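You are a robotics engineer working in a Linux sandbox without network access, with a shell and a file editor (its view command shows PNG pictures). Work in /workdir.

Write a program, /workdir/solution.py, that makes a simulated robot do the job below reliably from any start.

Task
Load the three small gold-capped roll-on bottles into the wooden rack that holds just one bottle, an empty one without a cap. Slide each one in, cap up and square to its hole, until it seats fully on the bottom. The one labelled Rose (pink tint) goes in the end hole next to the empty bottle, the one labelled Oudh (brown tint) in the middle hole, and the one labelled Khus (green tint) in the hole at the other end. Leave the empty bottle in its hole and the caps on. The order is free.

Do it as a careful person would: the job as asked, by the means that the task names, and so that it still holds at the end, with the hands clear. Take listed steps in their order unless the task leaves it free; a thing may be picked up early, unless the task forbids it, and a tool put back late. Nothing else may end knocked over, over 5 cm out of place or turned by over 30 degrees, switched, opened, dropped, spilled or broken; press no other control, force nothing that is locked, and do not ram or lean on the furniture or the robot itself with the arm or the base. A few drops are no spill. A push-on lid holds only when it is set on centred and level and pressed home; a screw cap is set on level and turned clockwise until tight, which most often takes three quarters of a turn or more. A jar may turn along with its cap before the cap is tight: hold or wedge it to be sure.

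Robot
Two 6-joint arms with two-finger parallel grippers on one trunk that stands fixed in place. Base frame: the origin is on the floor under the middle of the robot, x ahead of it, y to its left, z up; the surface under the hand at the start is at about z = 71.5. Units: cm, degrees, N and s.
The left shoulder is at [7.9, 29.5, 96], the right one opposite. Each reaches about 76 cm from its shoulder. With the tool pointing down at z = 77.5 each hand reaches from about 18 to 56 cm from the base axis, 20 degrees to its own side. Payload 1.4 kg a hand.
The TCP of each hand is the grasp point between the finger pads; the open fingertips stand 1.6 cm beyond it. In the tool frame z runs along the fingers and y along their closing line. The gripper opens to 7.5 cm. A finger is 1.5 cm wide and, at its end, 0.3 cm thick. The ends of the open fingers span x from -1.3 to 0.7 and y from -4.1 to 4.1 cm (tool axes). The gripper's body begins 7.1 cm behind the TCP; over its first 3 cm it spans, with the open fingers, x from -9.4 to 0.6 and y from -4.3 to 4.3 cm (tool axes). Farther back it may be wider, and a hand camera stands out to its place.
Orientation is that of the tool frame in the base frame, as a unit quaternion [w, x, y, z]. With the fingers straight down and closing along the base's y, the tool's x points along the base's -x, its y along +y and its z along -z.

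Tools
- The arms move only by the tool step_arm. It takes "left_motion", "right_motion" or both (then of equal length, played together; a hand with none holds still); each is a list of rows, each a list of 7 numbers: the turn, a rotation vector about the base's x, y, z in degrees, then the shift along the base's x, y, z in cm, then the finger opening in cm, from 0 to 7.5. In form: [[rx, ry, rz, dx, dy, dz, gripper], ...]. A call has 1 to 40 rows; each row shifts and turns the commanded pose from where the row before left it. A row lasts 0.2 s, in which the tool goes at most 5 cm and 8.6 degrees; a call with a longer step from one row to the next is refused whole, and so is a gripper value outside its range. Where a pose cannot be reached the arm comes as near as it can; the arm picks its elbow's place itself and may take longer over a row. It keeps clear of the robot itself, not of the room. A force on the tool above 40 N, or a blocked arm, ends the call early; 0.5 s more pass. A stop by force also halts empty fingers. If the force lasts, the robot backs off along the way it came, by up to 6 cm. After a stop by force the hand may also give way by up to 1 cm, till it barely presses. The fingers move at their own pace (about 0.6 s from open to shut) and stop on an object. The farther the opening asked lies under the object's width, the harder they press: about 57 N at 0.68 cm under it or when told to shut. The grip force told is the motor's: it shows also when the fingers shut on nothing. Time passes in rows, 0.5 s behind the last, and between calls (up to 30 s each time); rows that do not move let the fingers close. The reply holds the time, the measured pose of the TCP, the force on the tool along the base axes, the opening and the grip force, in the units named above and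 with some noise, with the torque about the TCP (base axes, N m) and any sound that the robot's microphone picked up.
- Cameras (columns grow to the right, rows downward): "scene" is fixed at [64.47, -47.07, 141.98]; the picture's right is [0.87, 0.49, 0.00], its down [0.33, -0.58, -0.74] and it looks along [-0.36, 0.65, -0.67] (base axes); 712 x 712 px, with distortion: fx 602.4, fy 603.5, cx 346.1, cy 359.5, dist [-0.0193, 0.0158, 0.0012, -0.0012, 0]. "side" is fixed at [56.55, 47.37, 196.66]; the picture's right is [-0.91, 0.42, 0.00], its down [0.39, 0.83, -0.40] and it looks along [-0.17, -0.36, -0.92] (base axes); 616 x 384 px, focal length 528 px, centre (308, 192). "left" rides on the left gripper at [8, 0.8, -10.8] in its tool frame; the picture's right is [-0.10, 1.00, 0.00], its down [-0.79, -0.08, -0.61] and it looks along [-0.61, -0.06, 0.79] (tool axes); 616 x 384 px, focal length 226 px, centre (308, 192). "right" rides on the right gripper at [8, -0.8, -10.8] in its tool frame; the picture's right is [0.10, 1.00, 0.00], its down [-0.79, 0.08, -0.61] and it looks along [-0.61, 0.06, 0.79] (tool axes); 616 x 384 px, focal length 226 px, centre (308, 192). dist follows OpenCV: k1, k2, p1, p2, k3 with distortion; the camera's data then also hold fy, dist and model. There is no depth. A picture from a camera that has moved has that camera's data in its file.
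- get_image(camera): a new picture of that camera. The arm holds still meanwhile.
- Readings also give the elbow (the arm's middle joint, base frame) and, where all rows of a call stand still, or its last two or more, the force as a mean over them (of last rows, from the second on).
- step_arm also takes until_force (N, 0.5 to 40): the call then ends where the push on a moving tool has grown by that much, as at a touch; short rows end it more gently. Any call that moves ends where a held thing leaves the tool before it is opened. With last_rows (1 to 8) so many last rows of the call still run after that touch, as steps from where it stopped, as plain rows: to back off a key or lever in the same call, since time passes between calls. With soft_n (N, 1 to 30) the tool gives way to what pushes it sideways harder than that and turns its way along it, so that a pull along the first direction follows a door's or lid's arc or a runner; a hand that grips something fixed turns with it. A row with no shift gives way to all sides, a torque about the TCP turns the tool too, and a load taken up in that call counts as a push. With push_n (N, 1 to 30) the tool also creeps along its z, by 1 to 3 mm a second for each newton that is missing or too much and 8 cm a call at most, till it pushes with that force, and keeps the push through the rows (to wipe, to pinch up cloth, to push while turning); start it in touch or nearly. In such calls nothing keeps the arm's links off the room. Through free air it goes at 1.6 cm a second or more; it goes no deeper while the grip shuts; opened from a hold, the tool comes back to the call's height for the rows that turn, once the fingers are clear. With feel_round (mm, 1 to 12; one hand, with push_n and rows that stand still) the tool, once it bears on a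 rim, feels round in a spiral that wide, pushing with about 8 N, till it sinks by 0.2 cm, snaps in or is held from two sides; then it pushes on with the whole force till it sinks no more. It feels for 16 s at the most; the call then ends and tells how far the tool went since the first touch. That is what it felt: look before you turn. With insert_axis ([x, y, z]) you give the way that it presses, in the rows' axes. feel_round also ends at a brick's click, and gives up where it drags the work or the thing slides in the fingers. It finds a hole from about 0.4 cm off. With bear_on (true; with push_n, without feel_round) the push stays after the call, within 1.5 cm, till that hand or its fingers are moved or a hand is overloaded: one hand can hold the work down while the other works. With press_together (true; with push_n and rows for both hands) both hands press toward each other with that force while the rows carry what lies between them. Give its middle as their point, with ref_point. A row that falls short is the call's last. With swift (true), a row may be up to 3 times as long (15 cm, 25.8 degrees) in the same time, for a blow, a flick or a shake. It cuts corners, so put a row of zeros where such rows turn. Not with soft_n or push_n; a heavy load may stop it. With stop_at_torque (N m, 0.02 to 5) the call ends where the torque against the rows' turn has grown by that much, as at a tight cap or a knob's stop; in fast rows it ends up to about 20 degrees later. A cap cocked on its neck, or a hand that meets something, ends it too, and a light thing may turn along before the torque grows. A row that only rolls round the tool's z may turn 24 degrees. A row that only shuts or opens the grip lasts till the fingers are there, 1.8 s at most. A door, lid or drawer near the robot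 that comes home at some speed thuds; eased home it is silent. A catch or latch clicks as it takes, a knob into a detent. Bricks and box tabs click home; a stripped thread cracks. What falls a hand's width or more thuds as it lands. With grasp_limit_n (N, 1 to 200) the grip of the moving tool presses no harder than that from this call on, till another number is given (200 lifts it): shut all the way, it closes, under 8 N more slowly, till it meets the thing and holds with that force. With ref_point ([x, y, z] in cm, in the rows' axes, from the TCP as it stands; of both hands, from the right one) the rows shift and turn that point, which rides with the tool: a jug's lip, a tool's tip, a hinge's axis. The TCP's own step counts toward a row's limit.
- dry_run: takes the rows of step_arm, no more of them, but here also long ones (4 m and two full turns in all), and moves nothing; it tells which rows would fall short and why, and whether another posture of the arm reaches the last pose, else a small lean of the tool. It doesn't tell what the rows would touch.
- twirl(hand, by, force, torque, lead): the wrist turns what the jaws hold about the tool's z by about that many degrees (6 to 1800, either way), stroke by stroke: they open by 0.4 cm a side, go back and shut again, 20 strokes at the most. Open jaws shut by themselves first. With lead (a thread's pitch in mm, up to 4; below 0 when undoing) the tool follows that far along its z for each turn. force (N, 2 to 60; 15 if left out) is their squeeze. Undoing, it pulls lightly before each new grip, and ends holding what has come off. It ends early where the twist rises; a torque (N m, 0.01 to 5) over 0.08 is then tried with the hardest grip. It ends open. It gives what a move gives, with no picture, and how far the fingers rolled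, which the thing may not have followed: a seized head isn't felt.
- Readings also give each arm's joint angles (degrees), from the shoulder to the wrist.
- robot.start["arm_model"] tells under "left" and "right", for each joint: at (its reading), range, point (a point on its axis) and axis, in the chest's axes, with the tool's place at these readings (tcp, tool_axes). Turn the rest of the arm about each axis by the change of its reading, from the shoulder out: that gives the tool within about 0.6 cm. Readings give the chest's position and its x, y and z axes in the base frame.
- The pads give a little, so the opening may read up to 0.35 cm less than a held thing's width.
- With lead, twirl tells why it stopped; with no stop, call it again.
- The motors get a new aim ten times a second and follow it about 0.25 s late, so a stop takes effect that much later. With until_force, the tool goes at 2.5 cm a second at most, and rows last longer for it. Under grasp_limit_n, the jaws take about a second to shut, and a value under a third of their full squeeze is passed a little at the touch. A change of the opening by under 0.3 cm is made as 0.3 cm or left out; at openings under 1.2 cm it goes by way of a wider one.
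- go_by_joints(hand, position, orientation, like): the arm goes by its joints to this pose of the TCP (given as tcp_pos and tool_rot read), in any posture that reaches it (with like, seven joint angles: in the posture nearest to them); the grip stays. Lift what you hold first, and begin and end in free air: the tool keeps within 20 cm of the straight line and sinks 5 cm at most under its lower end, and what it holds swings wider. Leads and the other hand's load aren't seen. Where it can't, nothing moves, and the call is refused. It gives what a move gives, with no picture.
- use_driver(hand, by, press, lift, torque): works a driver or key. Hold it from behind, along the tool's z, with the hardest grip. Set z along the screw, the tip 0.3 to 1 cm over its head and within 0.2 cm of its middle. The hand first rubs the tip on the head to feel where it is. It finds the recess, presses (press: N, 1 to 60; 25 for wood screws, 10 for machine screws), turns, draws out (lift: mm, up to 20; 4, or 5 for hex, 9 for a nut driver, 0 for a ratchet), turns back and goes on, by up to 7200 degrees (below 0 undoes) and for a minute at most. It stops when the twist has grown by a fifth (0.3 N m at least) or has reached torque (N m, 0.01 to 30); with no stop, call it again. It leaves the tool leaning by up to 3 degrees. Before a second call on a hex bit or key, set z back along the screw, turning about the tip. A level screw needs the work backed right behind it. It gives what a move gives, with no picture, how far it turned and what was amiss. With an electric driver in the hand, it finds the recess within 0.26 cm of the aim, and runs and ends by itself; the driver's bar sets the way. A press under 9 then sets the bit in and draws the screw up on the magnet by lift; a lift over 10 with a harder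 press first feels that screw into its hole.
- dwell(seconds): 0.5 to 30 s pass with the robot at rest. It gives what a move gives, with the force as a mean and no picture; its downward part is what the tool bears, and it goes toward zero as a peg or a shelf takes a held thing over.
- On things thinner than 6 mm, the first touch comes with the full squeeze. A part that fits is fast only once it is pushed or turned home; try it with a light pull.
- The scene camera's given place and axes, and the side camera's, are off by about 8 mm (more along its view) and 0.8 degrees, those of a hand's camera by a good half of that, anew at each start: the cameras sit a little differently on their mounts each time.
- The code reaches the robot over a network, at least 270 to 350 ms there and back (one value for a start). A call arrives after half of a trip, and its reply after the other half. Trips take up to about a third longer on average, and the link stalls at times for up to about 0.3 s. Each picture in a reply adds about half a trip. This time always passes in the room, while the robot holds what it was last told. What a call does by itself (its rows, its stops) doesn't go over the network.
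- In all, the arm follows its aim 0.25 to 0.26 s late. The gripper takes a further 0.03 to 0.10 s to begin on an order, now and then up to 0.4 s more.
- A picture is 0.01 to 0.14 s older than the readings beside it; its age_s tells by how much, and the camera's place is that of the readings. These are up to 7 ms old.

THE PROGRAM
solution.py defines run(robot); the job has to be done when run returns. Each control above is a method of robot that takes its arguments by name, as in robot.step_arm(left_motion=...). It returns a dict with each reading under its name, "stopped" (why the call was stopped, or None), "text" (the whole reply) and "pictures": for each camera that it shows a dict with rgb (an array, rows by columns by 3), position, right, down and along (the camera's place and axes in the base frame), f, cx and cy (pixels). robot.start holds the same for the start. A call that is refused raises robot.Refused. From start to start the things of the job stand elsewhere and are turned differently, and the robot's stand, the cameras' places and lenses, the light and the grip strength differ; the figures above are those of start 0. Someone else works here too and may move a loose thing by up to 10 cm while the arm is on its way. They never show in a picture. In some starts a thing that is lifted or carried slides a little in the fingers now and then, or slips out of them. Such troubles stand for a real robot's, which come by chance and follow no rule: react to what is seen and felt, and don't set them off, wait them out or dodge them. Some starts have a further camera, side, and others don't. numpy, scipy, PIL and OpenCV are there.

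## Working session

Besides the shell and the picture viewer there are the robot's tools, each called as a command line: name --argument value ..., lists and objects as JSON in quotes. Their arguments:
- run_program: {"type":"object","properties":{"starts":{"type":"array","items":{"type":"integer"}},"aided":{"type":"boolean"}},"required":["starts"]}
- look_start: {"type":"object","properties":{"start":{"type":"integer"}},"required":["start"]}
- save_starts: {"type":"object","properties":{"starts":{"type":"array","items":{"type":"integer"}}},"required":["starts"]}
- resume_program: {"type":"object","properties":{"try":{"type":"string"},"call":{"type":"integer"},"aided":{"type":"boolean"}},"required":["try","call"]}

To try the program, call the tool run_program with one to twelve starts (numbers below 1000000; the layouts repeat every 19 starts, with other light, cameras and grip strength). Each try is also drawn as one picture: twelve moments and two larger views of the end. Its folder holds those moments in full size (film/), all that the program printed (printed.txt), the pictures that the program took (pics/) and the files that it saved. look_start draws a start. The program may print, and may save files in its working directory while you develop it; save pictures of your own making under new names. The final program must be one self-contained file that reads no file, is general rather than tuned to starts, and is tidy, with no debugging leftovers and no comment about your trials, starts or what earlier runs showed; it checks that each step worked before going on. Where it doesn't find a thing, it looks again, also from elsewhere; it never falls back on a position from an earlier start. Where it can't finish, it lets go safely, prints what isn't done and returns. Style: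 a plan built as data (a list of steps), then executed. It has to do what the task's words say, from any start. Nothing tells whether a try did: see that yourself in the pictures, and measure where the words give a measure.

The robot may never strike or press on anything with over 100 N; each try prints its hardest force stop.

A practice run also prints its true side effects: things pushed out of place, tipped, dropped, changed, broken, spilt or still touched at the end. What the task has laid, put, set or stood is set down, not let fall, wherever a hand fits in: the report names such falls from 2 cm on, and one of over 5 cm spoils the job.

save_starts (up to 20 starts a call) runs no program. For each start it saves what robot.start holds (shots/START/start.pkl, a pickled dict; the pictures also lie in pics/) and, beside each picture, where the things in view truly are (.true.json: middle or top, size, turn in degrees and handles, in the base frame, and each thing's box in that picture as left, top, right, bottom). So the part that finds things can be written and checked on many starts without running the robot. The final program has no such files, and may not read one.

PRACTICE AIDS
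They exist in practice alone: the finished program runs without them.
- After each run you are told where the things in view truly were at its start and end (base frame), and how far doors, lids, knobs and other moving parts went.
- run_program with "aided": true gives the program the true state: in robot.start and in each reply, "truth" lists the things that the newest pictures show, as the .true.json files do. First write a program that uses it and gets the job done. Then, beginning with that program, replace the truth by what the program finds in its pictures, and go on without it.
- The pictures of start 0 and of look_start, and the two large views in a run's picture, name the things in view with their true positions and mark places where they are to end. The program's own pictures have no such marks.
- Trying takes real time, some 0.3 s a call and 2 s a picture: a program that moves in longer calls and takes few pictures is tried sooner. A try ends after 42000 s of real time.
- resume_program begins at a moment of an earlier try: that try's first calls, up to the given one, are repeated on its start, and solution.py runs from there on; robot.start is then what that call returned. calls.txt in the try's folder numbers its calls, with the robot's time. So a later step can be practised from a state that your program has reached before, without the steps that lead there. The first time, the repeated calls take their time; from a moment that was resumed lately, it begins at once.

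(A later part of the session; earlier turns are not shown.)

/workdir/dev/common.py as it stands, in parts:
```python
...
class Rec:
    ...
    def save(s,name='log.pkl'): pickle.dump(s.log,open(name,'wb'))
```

```bash
cd /workdir; ls runs/002_start0 runs/002_start0/pics | head -30; head -c 2500 runs/002_start0/printed.txt; echo ....; grep "^left cmd" runs/002_start0/printed.txt | cut -c1-170 | head -36; python3 -c "
import pickle
from PIL import Image
L=pickle.load(open('runs/002_start0/log.pkl','rb'))
ims=[r['pictures']['left']['rgb'] for n,k,r in L if n=='get_image' and k['camera']=='left']
print([ (k,type(v)) for k,v in [r for n,k,r in L if n=='get_image'][0].items()])
W=Image.new('RGB',(1848,1152))
for i,im in enumerate([ims[j] for j in (0,1,4,5,6,7,8,9,11)]): W.paste(Image.fromarray(im),((i%3)*616,(i//3)*384))
W.save('dev/z.png')
"
```

```text
runs/002_start0:
calls.txt
film
film.png
log.pkl
pics
printed.txt
solution.py

runs/002_start0/pics:
000_left.json
000_left.png
000_right.json
000_right.png
000_scene.json
000_scene.png
000_side.json
000_side.png
004_left.json
004_left.png
006_left.json
006_left.png
008_left.json
008_left.png
011_left.json
011_left.png
013_left.json
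013_left.png
015_left.json
015_left.png
<class 'list'> [{'name': 'labelled roll-on bottle', 'centre': [62.2, 22.6, 74.8], 'size': [1.8, 1.8, 6.6], 'yaw': -135.0, 'tilt': 0, 'foot_top_z': [71.5, 78.1]}, {'name': 'first sales rack hole', 'top': [41.2, 1.6, 72.3], 'size': [2.2, 2.2], 'yaw': -135.0}, {'name': 'labelled roll-on bottle', 'centre': [53.0, 17.7
right cmd [ 22 -35 100] err [ 0.03 -0.27  0.06] rot [-0.8   0.11 -0.23] F [1.3, 0.6, 0.5] q [-13.9, -13.2, 0.0, 111.6, 81.5, 90.8, -13.8] None []
t: 2.7
left_tcp_pos: [32.7, 22.07, 95.7]
left_tool_rot: [-0.004, -0.003, 1.0, 0.005]
left_contact_force: [0.0, 0.8, 0.0]
left_torque: [-0.01, 0.01, 0.01]
left_grip_width: 7.5
left_grasp_force: 0.1
left_joint angles: [14.5, 11.4, 0.0, 97.3, 71.9, 90.5, 14.8]
left_elbow: [13.0, 28.21, 121.92]
right_tcp_pos: [22.03, -35.27, 100.06]
right_tool_rot: [-0.001, 0.002, 1.0, -0.007]
right_contact_force: [1.3, 0.6, 0.5]
right_torque: [-0.06, 0.02, -0.07]
right_grip_width: 7.5
right_grasp_force: 0.1
right_joint angles: [-13.9, -13.2, 0.0, 111.6, 81.5, 90.8, -13.8]
right_elbow: [2.1, -29.0, 121.71]
right joints allow a turn about the tool's z of: [140.0, -110.0]
chest position: [-0.02, 0.0, 95.99]
chest axes: [[1.0, 0.0, 0.0], [0.0, 1.0, 0.0], [0.0, 0.0, 1.0]]
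left cmd [36.1 -3.5 90. ] err [-0.11  0.38  0.12] rot [0.11 0.18 0.54] F [-0.6, -0.5, 2.2] q [47.8, 23.1, 0.0, 97.1, 30.0, 90.0, 0.3] None []
left cmd [36.1 -3.5 84. ] err [ 0.29 -0.12  0.55] rot [-0.48 -0.32  0.49] F [0.9, -0.5, 1.9] q [47.9, 28.4, 0.0, 103.1, 17.9, 90.1, 0.3] None []
left cmd [41.1  1.5 84. ] err [ 0.01 -0.33  0.46] rot [-0.29 -0.42 -0.15] F [-1.2, 0.5, 1.1] q [39.4, 28.8, 0.0, 102.8, 18.0, 90.1, 0.1] None []
left cmd [31.1 -8.5 84. ] err [0.02 0.12 0.3 ] rot [-0.19 -0.34  0.15] F [-0.3, 0.2, -0.5] q [56.8, 29.9, 0.0, 101.3, 18.5, 90.1, 0.0] None []
left cmd [36.1 -3.5 84. ] err [-0.14 -0.04 -0.23] rot [ 0.57  0.61 -0.12] F [2.5, -4.4, -2.0] q [48.2, 22.7, 0.0, 121.3, -8.0, 90.0, 0.1] None []
left cmd [41.1  1.5 84. ] err [-0.19  0.08 -0.28] rot [ 0.5   0.6  -0.19] F [-0.2, -3.1, 0.5] q [39.1, 21.6, 0.0, 131.7, -27.6, 89.9, -0.1] None []
left cmd [36.1 -3.5 90. ] err [-0.19  0.45 -0.6 ] rot [0.64 0.46 0.27] F [-1.8, 1.2, -3.4] q [47.9, 11.5, 0.0, 128.3, -14.0, 90.0, 0.0] None []
left cmd [36.1 -3.5 84. ] err [-0.1  -0.02  0.35] rot [-0.15 -0.43 -0.18] F [-6.8, 6.1, -0.7] q [48.2, 39.6, 0.0, 81.8, 43.2, 90.2, -0.1] None []
left cmd [33.1 -0.5 86. ] err [0.09 0.19 0.33] rot [ 0.07 -0.41 -0.14] F [-6.3, 7.8, -0.8] q [48.3, 43.7, 0.0, 70.8, 65.2....
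left cmd [36.1 -3.5 90. ] err [-0.11  0.38  0.12] rot [0.11 0.18 0.54] F [-0.6, -0.5, 2.2] q [47.8, 23.1, 0.0, 97.1, 30.0, 90.0, 0.3] None []
left cmd [36.1 -3.5 84. ] err [ 0.29 -0.12  0.55] rot [-0.48 -0.32  0.49] F [0.9, -0.5, 1.9] q [47.9, 28.4, 0.0, 103.1, 17.9, 90.1, 0.3] None []
left cmd [41.1  1.5 84. ] err [ 0.01 -0.33  0.46] rot [-0.29 -0.42 -0.15] F [-1.2, 0.5, 1.1] q [39.4, 28.8, 0.0, 102.8, 18.0, 90.1, 0.1] None []
left cmd [31.1 -8.5 84. ] err [0.02 0.12 0.3 ] rot [-0.19 -0.34  0.15] F [-0.3, 0.2, -0.5] q [56.8, 29.9, 0.0, 101.3, 18.5, 90.1, 0.0] None []
left cmd [36.1 -3.5 84. ] err [-0.14 -0.04 -0.23] rot [ 0.57  0.61 -0.12] F [2.5, -4.4, -2.0] q [48.2, 22.7, 0.0, 121.3, -8.0, 90.0, 0.1] None []
left cmd [41.1  1.5 84. ] err [-0.19  0.08 -0.28] rot [ 0.5   0.6  -0.19] F [-0.2, -3.1, 0.5] q [39.1, 21.6, 0.0, 131.7, -27.6, 89.9, -0.1] None []
left cmd [36.1 -3.5 90. ] err [-0.19  0.45 -0.6 ] rot [0.64 0.46 0.27] F [-1.8, 1.2, -3.4] q [47.9, 11.5, 0.0, 128.3, -14.0, 90.0, 0.0] None []
left cmd [36.1 -3.5 84. ] err [-0.1  -0.02  0.35] rot [-0.15 -0.43 -0.18] F [-6.8, 6.1, -0.7] q [48.2, 39.6, 0.0, 81.8, 43.2, 90.2, -0.1] None []
left cmd [33.1 -0.5 86. ] err [0.09 0.19 0.33] rot [ 0.07 -0.41 -0.14] F [-6.3, 7.8, -0.8] q [48.3, 43.7, 0.0, 70.8, 65.2, 90.3, -0.2] None []
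left cmd [36.1 -3.5 86. ] err [-0.02  0.17 -0.44] rot [ 0.69  0.81 -0.1 ] F [5.9, -6.6, 0.1] q [50.0, 28.5, 0.0, 99.6, 24.7, 100.5, 19.2] None []
left cmd [36.1 -3.5 86. ] err [-0.12 -0.03 -0.2 ] rot [0.26 0.04 0.1 ] F [-3.5, 0.9, -0.7] q [46.2, 27.9, 0.0, 100.1, 24.0, 79.5, -19.2] None []
left cmd [42.1 -9.5 88. ] err [-0.04  0.05  0.36] rot [ 0.21  0.35 -0.01] F [-5.1, 6.1, 0.5] q [47.5, 32.9, 0.0, 93.2, 9.2, 89.8, 0.0] None []
left cmd [30.1  2.5 88. ] err [ 0.11 -0.09 -0.2 ] rot [ 0.09 -0.02 -0.03] F [-2.6, 2.4, -2.0] q [48.8, 16.1, 0.0, 109.8, 34.2, 90.1, 0.0] None []
left cmd [36.1 -3.5 84. ] err [-0.69 -0.07 -0.17] rot [ 0.13  0.34 -0.23] F [-5.9, 6.0, 2.1] q [48.8, 28.4, 0.0, 104.5, 17.5, 90.1, 0.5] None []
left cmd [36.3 -3.5 84. ] err [-0.37 -0.08 -0.03] rot [0.   0.19 0.04] F [-3.8, 2.8, 0.5] q [48.3, 28.8, 0.0, 103.8, 17.5, 90.1, 0.4] None []
left cmd [36.5 -3.5 84. ] err [-0.27 -0.11  0.1 ] rot [-0.19 -0.09  0.28] F [-3.1, 2.8, -0.8] q [48.0, 28.9, 0.0, 103.3, 17.6, 90.0, 0.2] None []
left cmd [36.7 -3.5 84. ] err [-0.24 -0.08  0.12] rot [-0.19 -0.09  0.28] F [-3.7, 3.6, 0.3] q [47.8, 29.1, 0.0, 102.9, 17.8, 90.0, 0.0] None []
left cmd [36.9 -3.5 84. ] err [-0.15 -0.07  0.17] rot [-0.23 -0.19  0.29] F [-4.2, 2.8, 0.0] q [47.5, 29.3, 0.0, 102.5, 17.9, 89.8, -0.3] None []
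left cmd [37.1 -3.5 84. ] err [-0.08 -0.16  0.22] rot [-0.22 -0.23  0.14] F [-2.5, 2.7, 0.7] q [47.3, 29.8, 0.0, 101.6, 18.3, 89.7, -0.5] None []
left cmd [37.3 -3.5 84. ] err [-0.08 -0.06  0.14] rot [-0.17 -0.13  0.13] F [-4.0, 3.0, 0.4] q [47.0, 30.0, 0.0, 101.4, 18.3, 89.5, -0.8] None []
left cmd [37.1 -3.5 84. ] err [ 0.1  -0.08  0.15] rot [-0.17 -0.13  0.13] F [-2.8, 2.8, -0.3] q [47.0, 30.0, 0.0, 101.4, 18.3, 89.6, -0.8] None []
left cmd [36.9 -3.5 84. ] err [ 0.17 -0.18  0.18] rot [-0.15 -0.14  0.03] F [0.3, -1.1, -0.6] q [47.2, 30.0, 0.0, 101.5, 18.3, 89.6, -0.7] None []
left cmd [36.7 -3.5 84. ] err [ 0.21 -0.04 -0.05] rot [ 0.03 -0.09 -0.06] F [4.8, -5.1, 0.1] q [47.3, 29.9, 0.0, 102.0, 18.1, 89.7, -0.8] None []
left cmd [36.5 -3.5 84. ] err [ 0.21  0.11 -0.26] rot [0.38 0.15 0.  ] F [2.8, -1.1, -1.2] q [47.3, 29.9, 0.0, 102.5, 18.0, 89.6, -0.7] None []
left cmd [36.3 -3.5 84. ] err [ 0.12  0.16 -0.4 ] rot [ 0.54  0.44 -0.13] F [1.4, 0.3, -0.5] q [47.6, 29.9, 0.0, 102.8, 18.0, 89.7, -0.6] None []
left cmd [36.1 -3.5 84. ] err [ 0.16  0.07 -0.46] rot [ 0.44  0.48 -0.16] F [3.3, -2.5, -1.1] q [47.8, 29.8, 0.0, 103.0, 17.9, 89.7, -0.4] None []
left cmd [36.1 -3.3 84. ] err [ 0.    0.04 -0.45] rot [ 0.66  0.63 -0.26] F [3.1, -3.2, -1.4] q [47.8, 29.5, 0.0, 103.5, 17.9, 89.7, -0.4] None []
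left cmd [36.1 -3.1 84. ] err [-0.08  0.05 -0.41] rot [ 0.64  0.67 -0.11] F [3.2, -4.5, -1.4] q [47.7, 29.1, 0.0, 104.0, 17.8, 89.7, -0.4] None []
left cmd [36.1 -2.9 84. ] err [-0.03  0.03 -0.37] rot [ 0.61  0.68 -0.01] F [4.1, -4.1, -1.7] q [47.5, 28.8, 0.0, 104.4, 17.7, 89.7, -0.5] None []
left cmd [36.1 -2.7 84. ] err [-0.12 -0.06 -0.47] rot [ 0.74  0.62 -0.08] F [2.4, -3.3, -0.5] q [47.5, 28.7, 0.0, 104.8, 17.4, 89.7, -0.5] None []
left cmd [36.1 -2.5 84. ] err [-0.11 -0.02 -0.52] rot [ 0.74  0.62 -0.08] F [1.7, -1.7, -0.8] q [47.3, 28.4, 0.0, 105.4, 17.1, 89.6, -0.7] None []
left cmd [36.1 -2.3 84. ] err [-0.18 -0.12 -0.53] rot [0.57 0.58 0.  ] F [4.7, -6.1, -1.8] q [47.2, 28.1, 0.0, 105.9, 16.8, 89.6, -0.7] None []
left cmd [36.1 -2.5 84. ] err [-0.21  0.06 -0.55] rot [0.67 0.53 0.03] F [1.9, -1.0, -0.5] q [47.3, 28.1, 0.0, 105.9, 16.8, 89.7, -0.7] None []
left cmd [36.1 -2.7 84. ] err [-0.33  0.17 -0.58] rot [ 0.71  0.48 -0.22] F [-0.6, 1.4, -0.1] q [47.5, 28.2, 0.0, 105.9, 16.8, 89.7, -0.7] None []
left cmd [36.1 -2.9 84. ] err [-0.19  0.26 -0.42] rot [ 0.49  0.34 -0.12] F [-0.4, 1.6, -1.8] q [47.5, 28.1, 0.0, 105.6, 16.8, 89.7, -0.7] None []
left cmd [36.1 -3.1 84. ] err [0.04 0.03 0.  ] rot [-0.1  -0.19 -0.22] F [-2.8, 3.0, -0.9] q [47.6, 28.2, 0.0, 104.8, 16.9, 89.7, -0.6] None []
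[('stopped', <class 'NoneType'>), ('text', <class 'str'>), ('taken', <class 'str'>), ('truth', <class 'list'>), ('pictures', <class 'dict'>)]
```

View /workdir/dev/z.png

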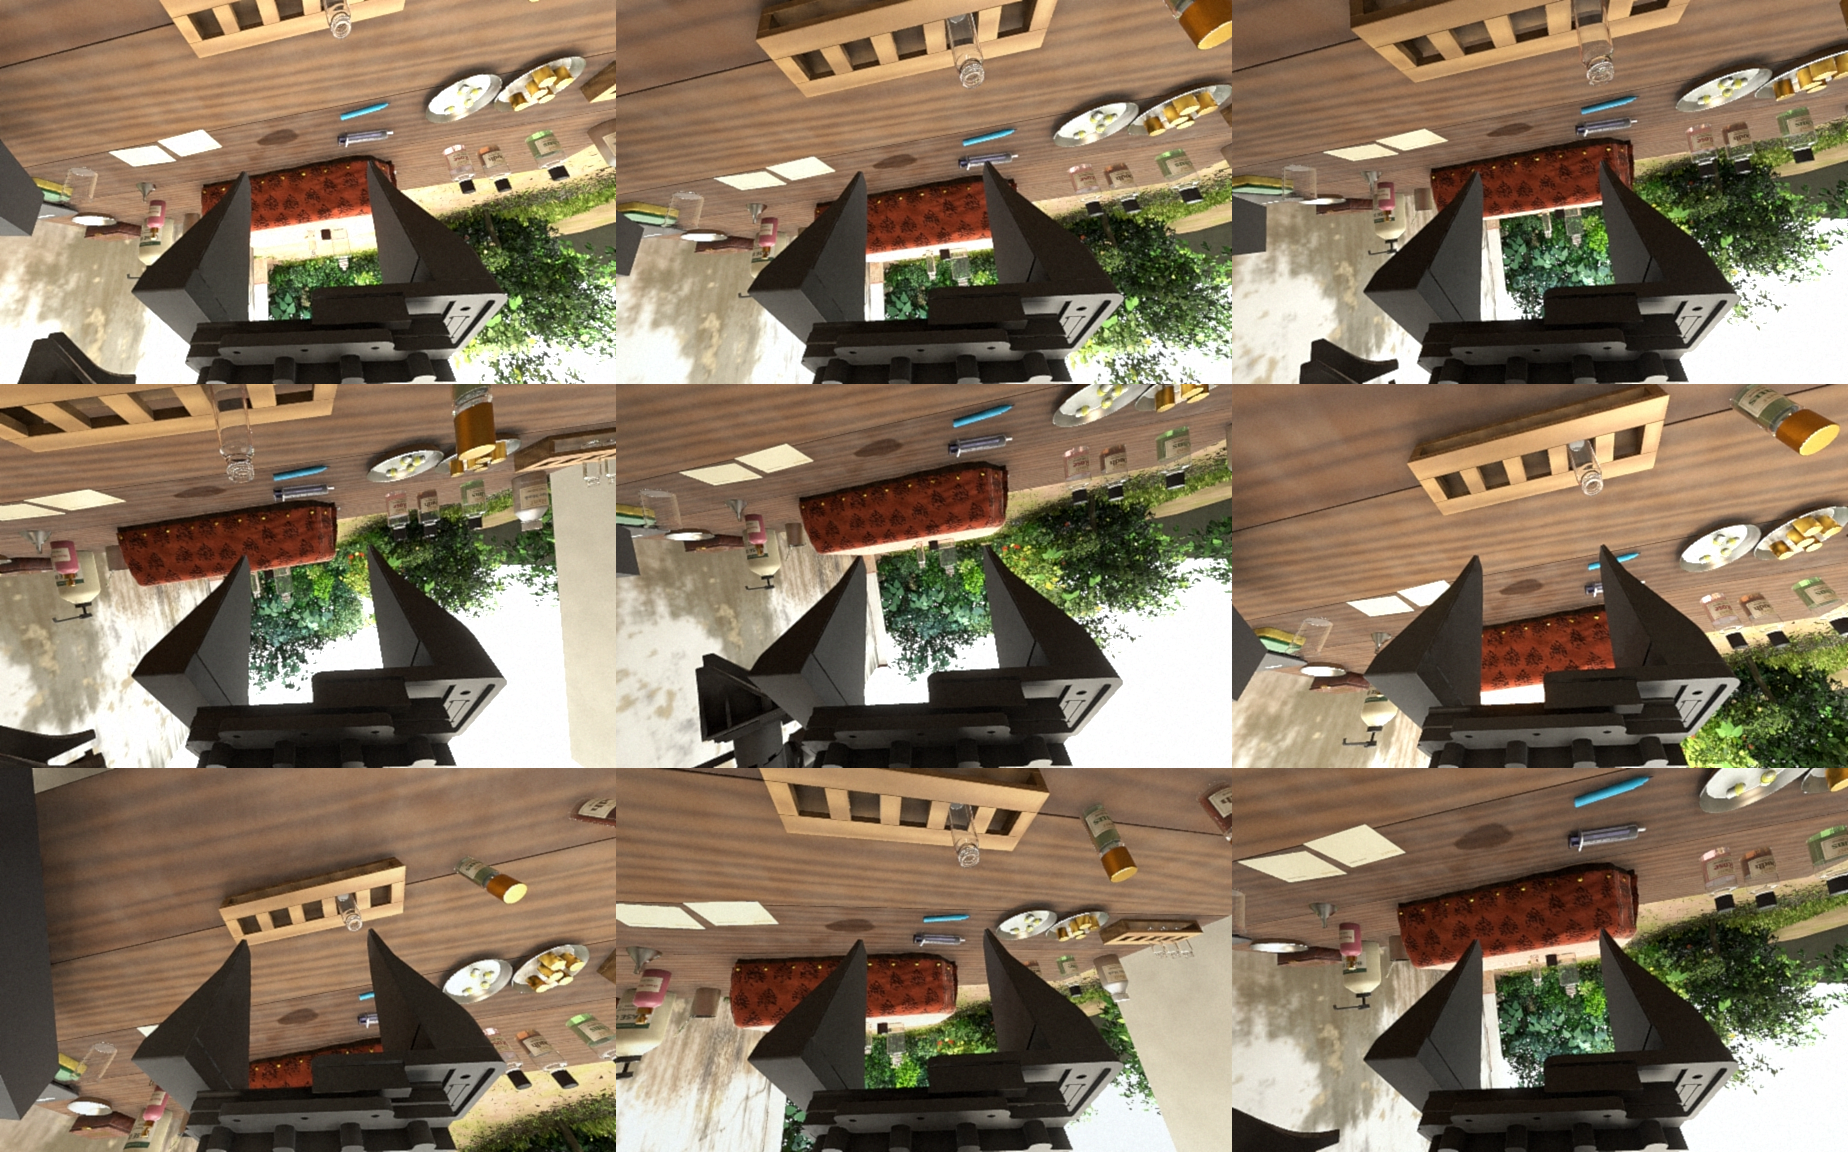

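```bash
cd /workdir; cat > dev/lib.py <<'E'
import numpy as np, cv2, pickle
from scipy.spatial.transform import Rotation as Rot
from scipy.optimize import least_squares
UP=np.array([0,0,1.])
def rotv(v): return cv2.Rodrigues(np.asarray(v,float))[0]
def logR(R): return Rot.from_matrix(R).as_rotvec()
def unit(v): return v/np.linalg.norm(v,axis=-1,keepdims=True)
def pose(R,p):
    T=np.eye(4); T[:3,:3]=R; T[:3,3]=p; return T
def app(T,P): return np.asarray(P)@T[:3,:3].T+T[:3,3]
inv=np.linalg.inv
def quat_R(q): return Rot.from_quat([q[1],q[2],q[3],q[0]]).as_matrix()
def cam_T(pic):
    M=np.column_stack([pic['right'],pic['down'],pic['along']]); u,_,v=np.linalg.svd(M)
    return pose(u@v,pic['position'])
class View:
    def __init__(s,pic):
        s.rgb=pic['rgb'].astype(np.float32); s.T=cam_T(pic)
        s.f=np.array([pic['f'],pic.get('fy',pic['f'])]); s.c=np.array([pic['cx'],pic['cy']])-0.5
        s.dist=np.array(pic.get('dist',np.zeros(5)),float)
        s.lum=np.log(s.rgb@np.float32([.35,.5,.15])+12)
    def px(s,C):
        z=np.maximum(C[...,2],1e-3); x=C[...,0]/z; y=C[...,1]/z
        if s.dist.any():
            k1,k2,p1,p2,k3=s.dist; r=np.minimum(x*x+y*y,2); g=1+r*(k1+r*(k2+r*k3))
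            x,y=x*g+2*p1*x*y+p2*(r+2*x*x),y*g+p1*(r+2*y*y)+2*p2*x*y
        return np.stack([x,y],-1)*s.f+s.c
    def project(s,P): return s.px(app(inv(s.T),P))
    def inside(s,uv,m=1):
        h,w=s.lum.shape; return (uv[...,0]>=m)&(uv[...,0]<=w-1-m)&(uv[...,1]>=m)&(uv[...,1]<=h-1-m)
def sample(img,uv):
    uv=np.clip(uv,-1e4,1e4).astype(np.float32); sh=uv.shape[:-1]
    u=uv.reshape(-1,sh[-1],2)
    out=cv2.remap(img,u[...,0],u[...,1],cv2.INTER_LINEAR,borderMode=cv2.BORDER_REPLICATE)
    return out.reshape(sh+img.shape[2:])
class Kin:
    def __init__(s,m,chest=(0,0,96.)):
        idx=[0,1,3,4,5,6]
        s.q0=np.radians(np.array(m['at'])[idx]); s.lim=np.radians(np.array(m['range'])[idx])
        s.pt=np.array(m['point'])[idx]+chest; s.ax=unit(np.array(m['axis'])[idx])
        u,_,v=np.linalg.svd(np.array(m['tool_axes']).T); s.T0=pose(u@v,np.array(m['tcp'])+chest)
    def fk(s,q,full=False):
        T=np.eye(4); P=[];A=[]
        for i in range(6):
            P.append(app(T,s.pt[i])); A.append(T[:3,:3]@s.ax[i])
            R=rotv(s.ax[i]*(q[i]-s.q0[i])); T=T@pose(R,s.pt[i]-R@s.pt[i])
        T=T@s.T0
        return (T,np.array(P),np.array(A)) if full else T
    def ik(s,T,q):
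        q=q.copy()
        for _ in range(30):
            F,P,A=s.fk(q,True); e=np.r_[T[:3,3]-F[:3,3],20*logR(T[:3,:3]@F[:3,:3].T)]
            if np.abs(e).max()<1e-4: break
            J=np.vstack([np.cross(A,F[:3,3]-P).T,20*A.T])
            q+=np.clip(np.linalg.solve(J.T@J+0.01*np.eye(6),J.T@e),-.3,.3)
        return q
def rack_edges(step=0.4):
    P=[];N=[];K=[]
    def side(a,b,n,k,m=0.25):
        a,b=np.array(a,float),np.array(b,float); L=np.linalg.norm(b-a)
        for t in np.linspace(m/L,1-m/L,int(L/step)): P.append([*(a+(b-a)*t),0]); N.append([*n,0]); K.append(k)
    for s in(-1,1):
        side((-9.6,2.6*s),(9.6,2.6*s),(0,s),0); side((9.6*s,-2.6),(9.6*s,2.6),(s,0),1)
        for h in range(5):
            x=3.6*(h-2)
            side((x-1.1,1.1*s),(x+1.1,1.1*s),(0,-s),2); side((x+1.1*s,-1.1),(x+1.1*s,1.1),(-s,0),3)
    return np.array(P),np.array(N,float),np.array(K)
RP,RN,RK=rack_edges()
def fit_rack(v,M,ranges=(8,5,3,2,2)):
    RT=np.cross(RN,UP)
    for rg in ranges:
        uv=v.px(app(M,RP)); t=unit(v.px(app(M,RP+0.1*RT))-uv); n=np.stack([t[:,1],-t[:,0]],1)
        n*=np.sign(((v.px(app(M,RP+0.1*RN))-uv)*n).sum(1))[:,None]
        s=np.arange(-rg-1,rg+1.01,.25)
        pr=sum(sample(v.lum,uv[:,None]+s[None,:,None]*n[:,None]+k*t[:,None]) for k in(-1,0,1))/3
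        g=pr[:,:-8]-pr[:,8:]; so=s[4:-4]
        j=np.argmax(np.minimum(g,0.25)*np.exp(-.5*(so/rg)**2)+0.1*g,1); 
        for _ in range(6):
            j=np.clip(j,1,len(so)-2); i=np.arange(len(j)); a,b,c=g[i,j-1],g[i,j],g[i,j+1]
            j=j+np.where(c>b,1,np.where(a>b,-1,0))
        j=np.clip(j,1,len(so)-2); a,b,c=g[i,j-1],g[i,j],g[i,j+1]
        d=so[j]+.25*np.clip(.5*(a-c)/np.minimum(a-2*b+c,-1e-6),-1,1)
        ok=v.inside(uv,3)&(b>0.05)
        tgt=uv+d[:,None]*n
        def mk(x): return M@pose(rotv(x[:3]),x[3:])
        def res(x): return ((v.px(app(mk(x),RP[ok]))-tgt[ok])*n[ok]).sum(1)
        r=least_squares(res,np.zeros(6),loss='cauchy',f_scale=rg/5,x_scale=[.05]*3+[.5]*3); M=mk(r.x)
    rr=np.full(len(RP),np.nan); rr[ok]=r.fun
    return M,rr
def find_rack(v,z,lo,hi,angles,cell=0.2):
    xs=np.arange(lo[0]-11,hi[0]+11,cell); ys=np.arange(lo[1]-11,hi[1]+11,cell)
    G=np.stack([*np.meshgrid(xs,ys),np.full((len(ys),len(xs)),z)],-1); uv=v.project(G)
    im=sample(v.lum,uv); ins=v.inside(uv); im=(im-im[ins].mean())*ins
    k=np.arange(-11,11.01,cell); X,Y=np.meshgrid(k,k); best=(-1,)
    for a in angles:
        u=X*np.cos(a)+Y*np.sin(a); w=-X*np.sin(a)+Y*np.cos(a)
        m=((abs(u)<10.2)&(abs(w)<3.2)).astype(np.float32)
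        top=(abs(u)<9.6)&(abs(w)<2.6); hole=(abs((u+1.8)%3.6-1.8)<1.1)&(abs(u)<9)&(abs(w)<1.1)
        t=np.where(hole,-1,np.where(top,1,0)).astype(np.float32); t=(t-t[m>0].mean())*m
        im32=im.astype(np.float32); c=lambda A,B:cv2.matchTemplate(A,B,cv2.TM_CCORR)
        n=m.sum(); var=c(im32*im32,m)-c(im32,m)**2/n
        sc=c(im32,t)/np.sqrt((np.maximum(var,0)+n*0.003)*(t*t).sum())
        j=np.unravel_index(sc.argmax(),sc.shape)
        if sc[j]>best[0]: best=(sc[j],xs[j[1]]+11,ys[j[0]]+11,a)
    return best
E
cat > dev/a1.py <<'E'
import sys; sys.path.insert(0,'dev')
from lib import *
np.set_printoptions(precision=2,suppress=True,linewidth=200)
L=pickle.load(open(sys.argv[1],'rb'))
st=L[0][2]; K=Kin(st['arm_model']['left'])
E=inv(K.T0)@cam_T(st['pictures']['left']); print(E)
Tr=pose(rotv([0,0,np.pi/4]),[36.1,-3.5,74.6])
ims=[];last=st
for n,k,r in L:
    if n=='step_arm': last=r
    if n=='get_image':
        v=View(r['pictures'][k['camera']])
        b=find_rack(v,74.6,(32,-8),(40,1),np.radians(np.arange(35,56,2.5)))
        M=inv(v.T)@pose(rotv([0,0,b[3]]),[b[1],b[2],74.6])
        M,rr=fit_rack(v,M,(10,8,6,4,3,2,2))
        Tc=Tr@inv(M)
        good=np.abs(rr)<0.7
        if k['camera']=='left':
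            Tt=Tc@inv(E); Tm=v.T@inv(E)
            print(np.round(b[0],2),good.sum(),np.round(np.std(rr[good]),2),'dp',Tt[:3,3]-Tm[:3,3],'rot(tool)',np.degrees(logR(Tm[:3,:3].T@Tt[:3,:3])),np.degrees(K.ik(Tm,K.q0)),np.degrees(K.ik(Tt,K.q0)-K.ik(Tm,K.q0)))
        else: print(b,good.sum(),v.T@M)
        im=cv2.resize(v.rgb.astype(np.uint8),None,fx=2,fy=2,interpolation=cv2.INTER_CUBIC)
        for u,g in zip(v.px(app(M,RP)),good): cv2.circle(im,tuple(int(x*16) for x in (u*2+.5)),16,(0,255,0) if g else (255,0,0),-1,cv2.LINE_AA,4)
        ims.append(im[:300,200:1100])
W=np.vstack([np.hstack(ims[i:i+2]) for i in (0,2,6,8)])
cv2.imwrite('dev/z.png',W[...,::-1])
# joint-level command error
T=pose(quat_R(st['left_tool_rot']),st['left_tcp_pos']); qp=K.q0
for n,k,r in L:
    if n=='step_arm' and 'left_motion' in k:
        for row in k['left_motion']: T=pose(rotv(np.radians(row[:3]))@T[:3,:3],T[:3,3]+row[3:6])
        qc=K.ik(T,K.q0); qm=K.ik(pose(quat_R(r['left_tool_rot']),r['left_tcp_pos']),K.q0)
        print('moved',np.degrees(qm-qp),'cmd-meas',np.degrees(qc-qm)); qp=qm
E
python3 dev/a1.py runs/002_start0/log.pkl
```

```text
[[ -0.1   -0.79  -0.61   7.93]
 [  1.    -0.08  -0.06   0.8 ]
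 [  0.    -0.61   0.79 -10.77]
 [  0.     0.     0.     1.  ]]
0.62 98 0.16 dp [ 0.37 -0.97  0.36] rot(tool) [-1.64 -1.99  3.14] [47.84 23.07 97.24 29.78 90.13  0.25] [ 1.54  0.35 -0.6  -1.72  2.41 -1.87]
0.7 174 0.19 dp [ 0.33 -1.01  0.38] rot(tool) [-1.85 -2.13  3.17] [ 47.91  28.33 103.32  17.79  90.15   0.29] [ 1.68  0.23 -0.43 -1.9   2.71 -1.8 ]
0.74 206 0.22 dp [ 0.21 -0.98  0.38] rot(tool) [-1.66 -2.13  3.39] [ 39.38  28.75 102.86  17.86  90.2    0.03] [ 1.89 -0.13  0.14 -2.13  2.62 -1.84]
0.52 107 0.16 dp [ 0.2  -1.19  0.33] rot(tool) [-1.61 -2.16  3.28] [ 56.8   29.81 101.56  18.3   90.14  -0.12] [ 1.63  0.51 -0.75 -1.92  2.42 -1.94]
0.57 143 0.21 dp [ 0.06 -1.06  0.66] rot(tool) [-1.56 -1.89  3.39] [ 48.19  22.78 121.32  -8.17  90.09   0.03] [ 2.12  0.05 -0.64 -1.29  3.03 -1.95]
0.59 125 0.22 dp [ 0.1  -0.85  0.89] rot(tool) [-1.38 -1.88  3.35] [ 39.07  21.69 131.79 -27.74  89.94  -0.13] [ 2.08 -0.46 -0.31 -1.11  3.05 -2.21]
0.16 37 0.36 dp [ 2.63 -4.76 -7.14] rot(tool) [-69.76 -26.45 -21.6 ] [ 48.03  11.58 128.3  -14.02  90.13  -0.04] [  20.51   83.65 -117.32  134.28   85.8   133.36]
0.76 208 0.19 dp [ 0.16 -1.17  0.  ] rot(tool) [-1.87 -2.09  3.49] [48.2  39.55 81.95 43.08 90.22 -0.17] [ 1.84  0.31 -0.25 -2.15  2.35 -1.78]
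0.75 201 0.22 dp [ 0.31 -1.17 -0.36] rot(tool) [-1.89 -1.83  3.52] [48.24 43.6  70.8  65.27 90.38 -0.28] [ 1.69  0.89 -0.94 -1.78  1.89 -1.87]
0.73 181 0.23 dp [ 0.27 -0.87  0.32] rot(tool) [-0.94 -2.56  2.85] [ 49.97  28.5   99.75  24.57 100.56  19.22] [ 1.49  0.25 -0.35 -1.81  2.39 -1.96]
0.67 138 0.19 dp [ 0.09 -1.25  0.32] rot(tool) [-2.51 -1.09  3.78] [ 46.09  27.95 100.19  23.86  79.57 -19.22] [ 2.25  0.07 -0.22 -2.06  3.07 -1.5 ]
0.06 0 nan dp [ 0.46 -0.36 -6.78] rot(tool) [-71.98 -26.53 -16.24] [47.55 32.89 93.33  9.07 89.87 -0.06] [ 17.63  54.14 -68.58  67.17  87.69  81.71]
0.75 208 0.24 dp [ 0.48 -1.14  0.2 ] rot(tool) [-1.92 -1.56  3.25] [ 48.88  15.97 109.93  34.52  90.25   0.06] [ 1.9   1.01 -1.49 -1.05  2.56 -1.52]
0.69 188 0.2 dp [ 0.1  -1.18  0.36] rot(tool) [-1.76 -2.05  3.45] [ 48.72  28.39 104.69  17.31  90.14   0.42] [ 2.07  0.24 -0.49 -1.78  2.8  -1.72]
0.7 176 0.18 dp [ 0.29 -1.04  0.38] rot(tool) [-1.82 -2.03  3.23] [ 47.91  28.31 103.63  17.59  89.84  -0.24] [ 1.73  0.26 -0.53 -1.76  2.69 -1.8 ]
(np.float32(0.7974137), np.float64(37.59999999999998), np.float64(-4.600000000000012), np.float64(0.7417649320975901)) 213 [[ 0.72 -0.69  0.01 37.11]
 [ 0.69  0.72  0.01 -3.64]
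 [-0.01 -0.    1.   73.14]
 [ 0.    0.    0.    1.  ]]
moved [ 33.31  11.65  -0.21 -41.9   -0.35 -14.43] cmd-meas [ 0.21  0.67 -0.61 -0.26 -0.11 -0.32]
moved [  0.04   5.31   6.03 -12.11  -0.02  -0.  ] cmd-meas [ 0.17  0.37  0.62 -0.42 -0.09 -0.32]
moved [-8.46  0.34 -0.33  0.05  0.05 -0.16] cmd-meas [-0.35  0.37  0.41 -0.28 -0.14 -0.15]
moved [17.45  1.11 -1.4   0.46  0.09 -0.13] cmd-meas [ 0.02  0.69 -0.46  0.11 -0.22 -0.02]
moved [ -8.67  -7.28  20.09 -26.64  -0.25   0.05] cmd-meas [-0.15 -0.44  0.58 -0.97  0.03 -0.07]
moved [ -9.09  -0.94  10.24 -19.35  -0.09  -0.17] cmd-meas [-0.04 -0.15  0.08 -0.71  0.12  0.1 ]
moved [  8.8  -10.14  -3.37  13.51   0.27   0.1 ] cmd-meas [ 0.15 -0.08 -0.92  0.21 -0.15 -0.  ]
moved [  0.34  28.05 -46.42  57.18   0.06  -0.04] cmd-meas [-0.2   0.73 -0.45  0.12 -0.22  0.04]
moved [  0.02   4.15 -11.09  22.12   0.13  -0.2 ] cmd-meas [ 0.1   0.61 -0.27 -0.13 -0.35  0.24]
moved [  1.73 -15.15  28.65 -40.41  10.22  19.48] cmd-meas [ 0.21 -0.81  0.5  -0.7   0.31  0.19]
moved [ -3.89  -0.63   0.65  -0.85 -21.16 -38.45] cmd-meas [-0.22 -0.19 -0.14  0.15 -0.28 -0.22]
moved [  1.41   5.06  -6.99 -14.72  10.47  19.25] cmd-meas [ 0.05  0.24  0.74 -1.37  0.12 -0.04]
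moved [  1.24 -16.99  16.75  24.9    0.17  -0.1 ] cmd-meas [ 0.   -0.49  0.16  0.28 -0.06  0.06]
moved [ -0.    12.41  -5.23 -16.91   0.03   0.54] cmd-meas [-0.7   0.39 -0.93  0.21 -0.09 -0.49]
moved [-0.5   0.4  -0.92  0.32 -0.09 -0.21] cmd-meas [-0.41  0.25 -0.42  0.04 -0.1  -0.46]
moved [-0.23  0.09 -0.35 -0.06  0.08 -0.03] cmd-meas [-0.39  0.42 -0.47  0.25 -0.28 -0.61]
moved [-0.27  0.23 -0.42  0.19 -0.14 -0.23] cmd-meas [-0.33  0.44 -0.46  0.22 -0.25 -0.55]
moved [-0.29  0.25 -0.48  0.13 -0.1  -0.26] cmd-meas [-0.24  0.46 -0.4   0.24 -0.25 -0.47]
moved [-0.19  0.42 -0.78  0.35 -0.14 -0.31] cmd-meas [-0.26  0.3  -0.03  0.04 -0.21 -0.33]
moved [-0.32  0.27 -0.25  0.09 -0.2  -0.26] cmd-meas [-0.14  0.3  -0.19  0.11 -0.11 -0.25]
moved [ 0.04 -0.01 -0.01  0.02  0.02  0.03] cmd-meas [ 0.02  0.04  0.24 -0.07 -0.03 -0.11]
moved [ 0.23 -0.05  0.    0.06  0.09  0.09] cmd-meas [-0.   -0.17  0.65 -0.29 -0.02 -0.02]
moved [ 0.06 -0.07  0.65 -0.42  0.06 -0.07] cmd-meas [ 0.15 -0.35  0.42 -0.02  0.03  0.22]
moved [0.09 0.01 0.38 0.04 0.13 0.11] cmd-meas [ 0.26 -0.62  0.45 -0.21  0.    0.3 ]
moved [ 0.19 -0.1   0.41  0.01 -0.06  0.1 ] cmd-meas [ 0.27 -0.78  0.45 -0.37  0.17  0.37]
moved [ 0.21 -0.04  0.24 -0.24 -0.    0.21] cmd-meas [ 0.28 -0.99  0.61 -0.27  0.27  0.35]
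moved [ 0.01 -0.29  0.35  0.21 -0.01 -0.09] cmd-meas [ 0.08 -0.98  0.71 -0.64  0.19  0.28]
moved [-0.12 -0.43  0.57 -0.13 -0.02  0.04] cmd-meas [ 0.   -0.83  0.58 -0.67  0.11  0.07]
moved [-0.23 -0.24  0.27 -0.05 -0.08 -0.1 ] cmd-meas [ 0.03 -0.87  0.74 -0.78  0.1  -0.  ]
moved [ 0.03 -0.13  0.44 -0.26  0.09 -0.1 ] cmd-meas [-0.19 -1.02  0.73 -0.68 -0.09 -0.07]
moved [-0.24 -0.27  0.55 -0.28 -0.12 -0.21] cmd-meas [-0.15 -1.04  0.61 -0.55 -0.07 -0.03]
moved [-0.05 -0.31  0.57 -0.42 -0.06  0.07] cmd-meas [-0.29 -1.    0.47 -0.28 -0.11 -0.27]
moved [ 0.1   0.04 -0.02  0.03  0.15  0.06] cmd-meas [-0.19 -0.76  0.06 -0.15 -0.17 -0.16]
moved [ 0.22  0.    0.08 -0.08  0.04 -0.06] cmd-meas [-0.21 -0.49 -0.44  0.08 -0.11  0.07]
moved [-0.05 -0.   -0.32  0.07 -0.01  0.06] cmd-meas [ 0.03 -0.21 -0.56  0.17 -0.    0.17]
moved [ 0.15 -0.04 -0.74 -0.02  0.01  0.06] cmd-meas [ 0.07  0.11 -0.26  0.34  0.08  0.28]
moved [-0.02  0.04 -0.1  -0.09 -0.04  0.1 ] cmd-meas [ 0.28  0.36 -0.59  0.6   0.22  0.35]
moved [ 0.17  0.24 -0.85  0.51  0.13  0.14] cmd-meas [ 0.3   0.4  -0.19  0.24  0.18  0.38]
moved [-0.02 -0.06  0.02  0.13 -0.05 -0.  ] cmd-meas [ 0.31  0.25 -0.4   0.51  0.23  0.38]
moved [ 0.03 -0.04 -0.25  0.44  0.07  0.01] cmd-meas [ 0.29  0.09 -0.35  0.47  0.16  0.37]
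moved [-0.02 -0.01 -0.15  0.39 -0.09  0.05] cmd-meas [ 0.31 -0.1  -0.4   0.49  0.25  0.32]
moved [ 0.03  0.08 -0.52  0.58  0.07  0.01] cmd-meas [ 0.28 -0.39 -0.08  0.31  0.18  0.31]
moved [ 0.02 -0.07 -0.23  0.31 -0.02 -0.09] cmd-meas [ 0.26 -0.52 -0.05  0.4   0.2   0.4 ]
moved [ 0.05 -0.09  0.14  0.27 -0.1   0.13] cmd-meas [ 0.21 -0.62 -0.41  0.53  0.3   0.27]
moved [ 0.02  0.   -0.    0.    0.01  0.02] cmd-meas [ 0.19 -0.43 -0.2   0.12  0.29  0.25]
moved [-0.    0.04 -0.03 -0.   -0.   -0.  ] cmd-meas [ 0.19 -0.27  0.04 -0.27  0.29  0.26]
moved [ 0.02  0.03  0.04 -0.29  0.09 -0.05] cmd-meas [ 0.17 -0.1   0.21 -0.38  0.2   0.3 ]
moved [-0.05  0.06 -0.09 -0.26 -0.14 -0.01] cmd-meas [ 0.22  0.04  0.5  -0.52  0.34  0.32]
moved [ 0.05  0.02  0.33 -0.49  0.08  0.09] cmd-meas [ 0.17  0.22  0.36 -0.43  0.25  0.23]
moved [ 0.05 -0.09  0.45 -0.71  0.06  0.04] cmd-meas [ 0.11  0.52  0.11 -0.12  0.19  0.19]
numpy/_core/_methods.py:222: RuntimeWarning: Degrees of freedom <= 0 for slice
  ret = _var(a, axis=axis, dtype=dtype, out=out, ddof=ddof,
numpy/_core/_methods.py:180: RuntimeWarning: invalid value encountered in divide
  arrmean = um.true_divide(arrmean, div, out=arrmean,
numpy/_core/_methods.py:214: RuntimeWarning: invalid value encountered in scalar divide
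  ret = ret.dtype.type(ret / rcount)
```

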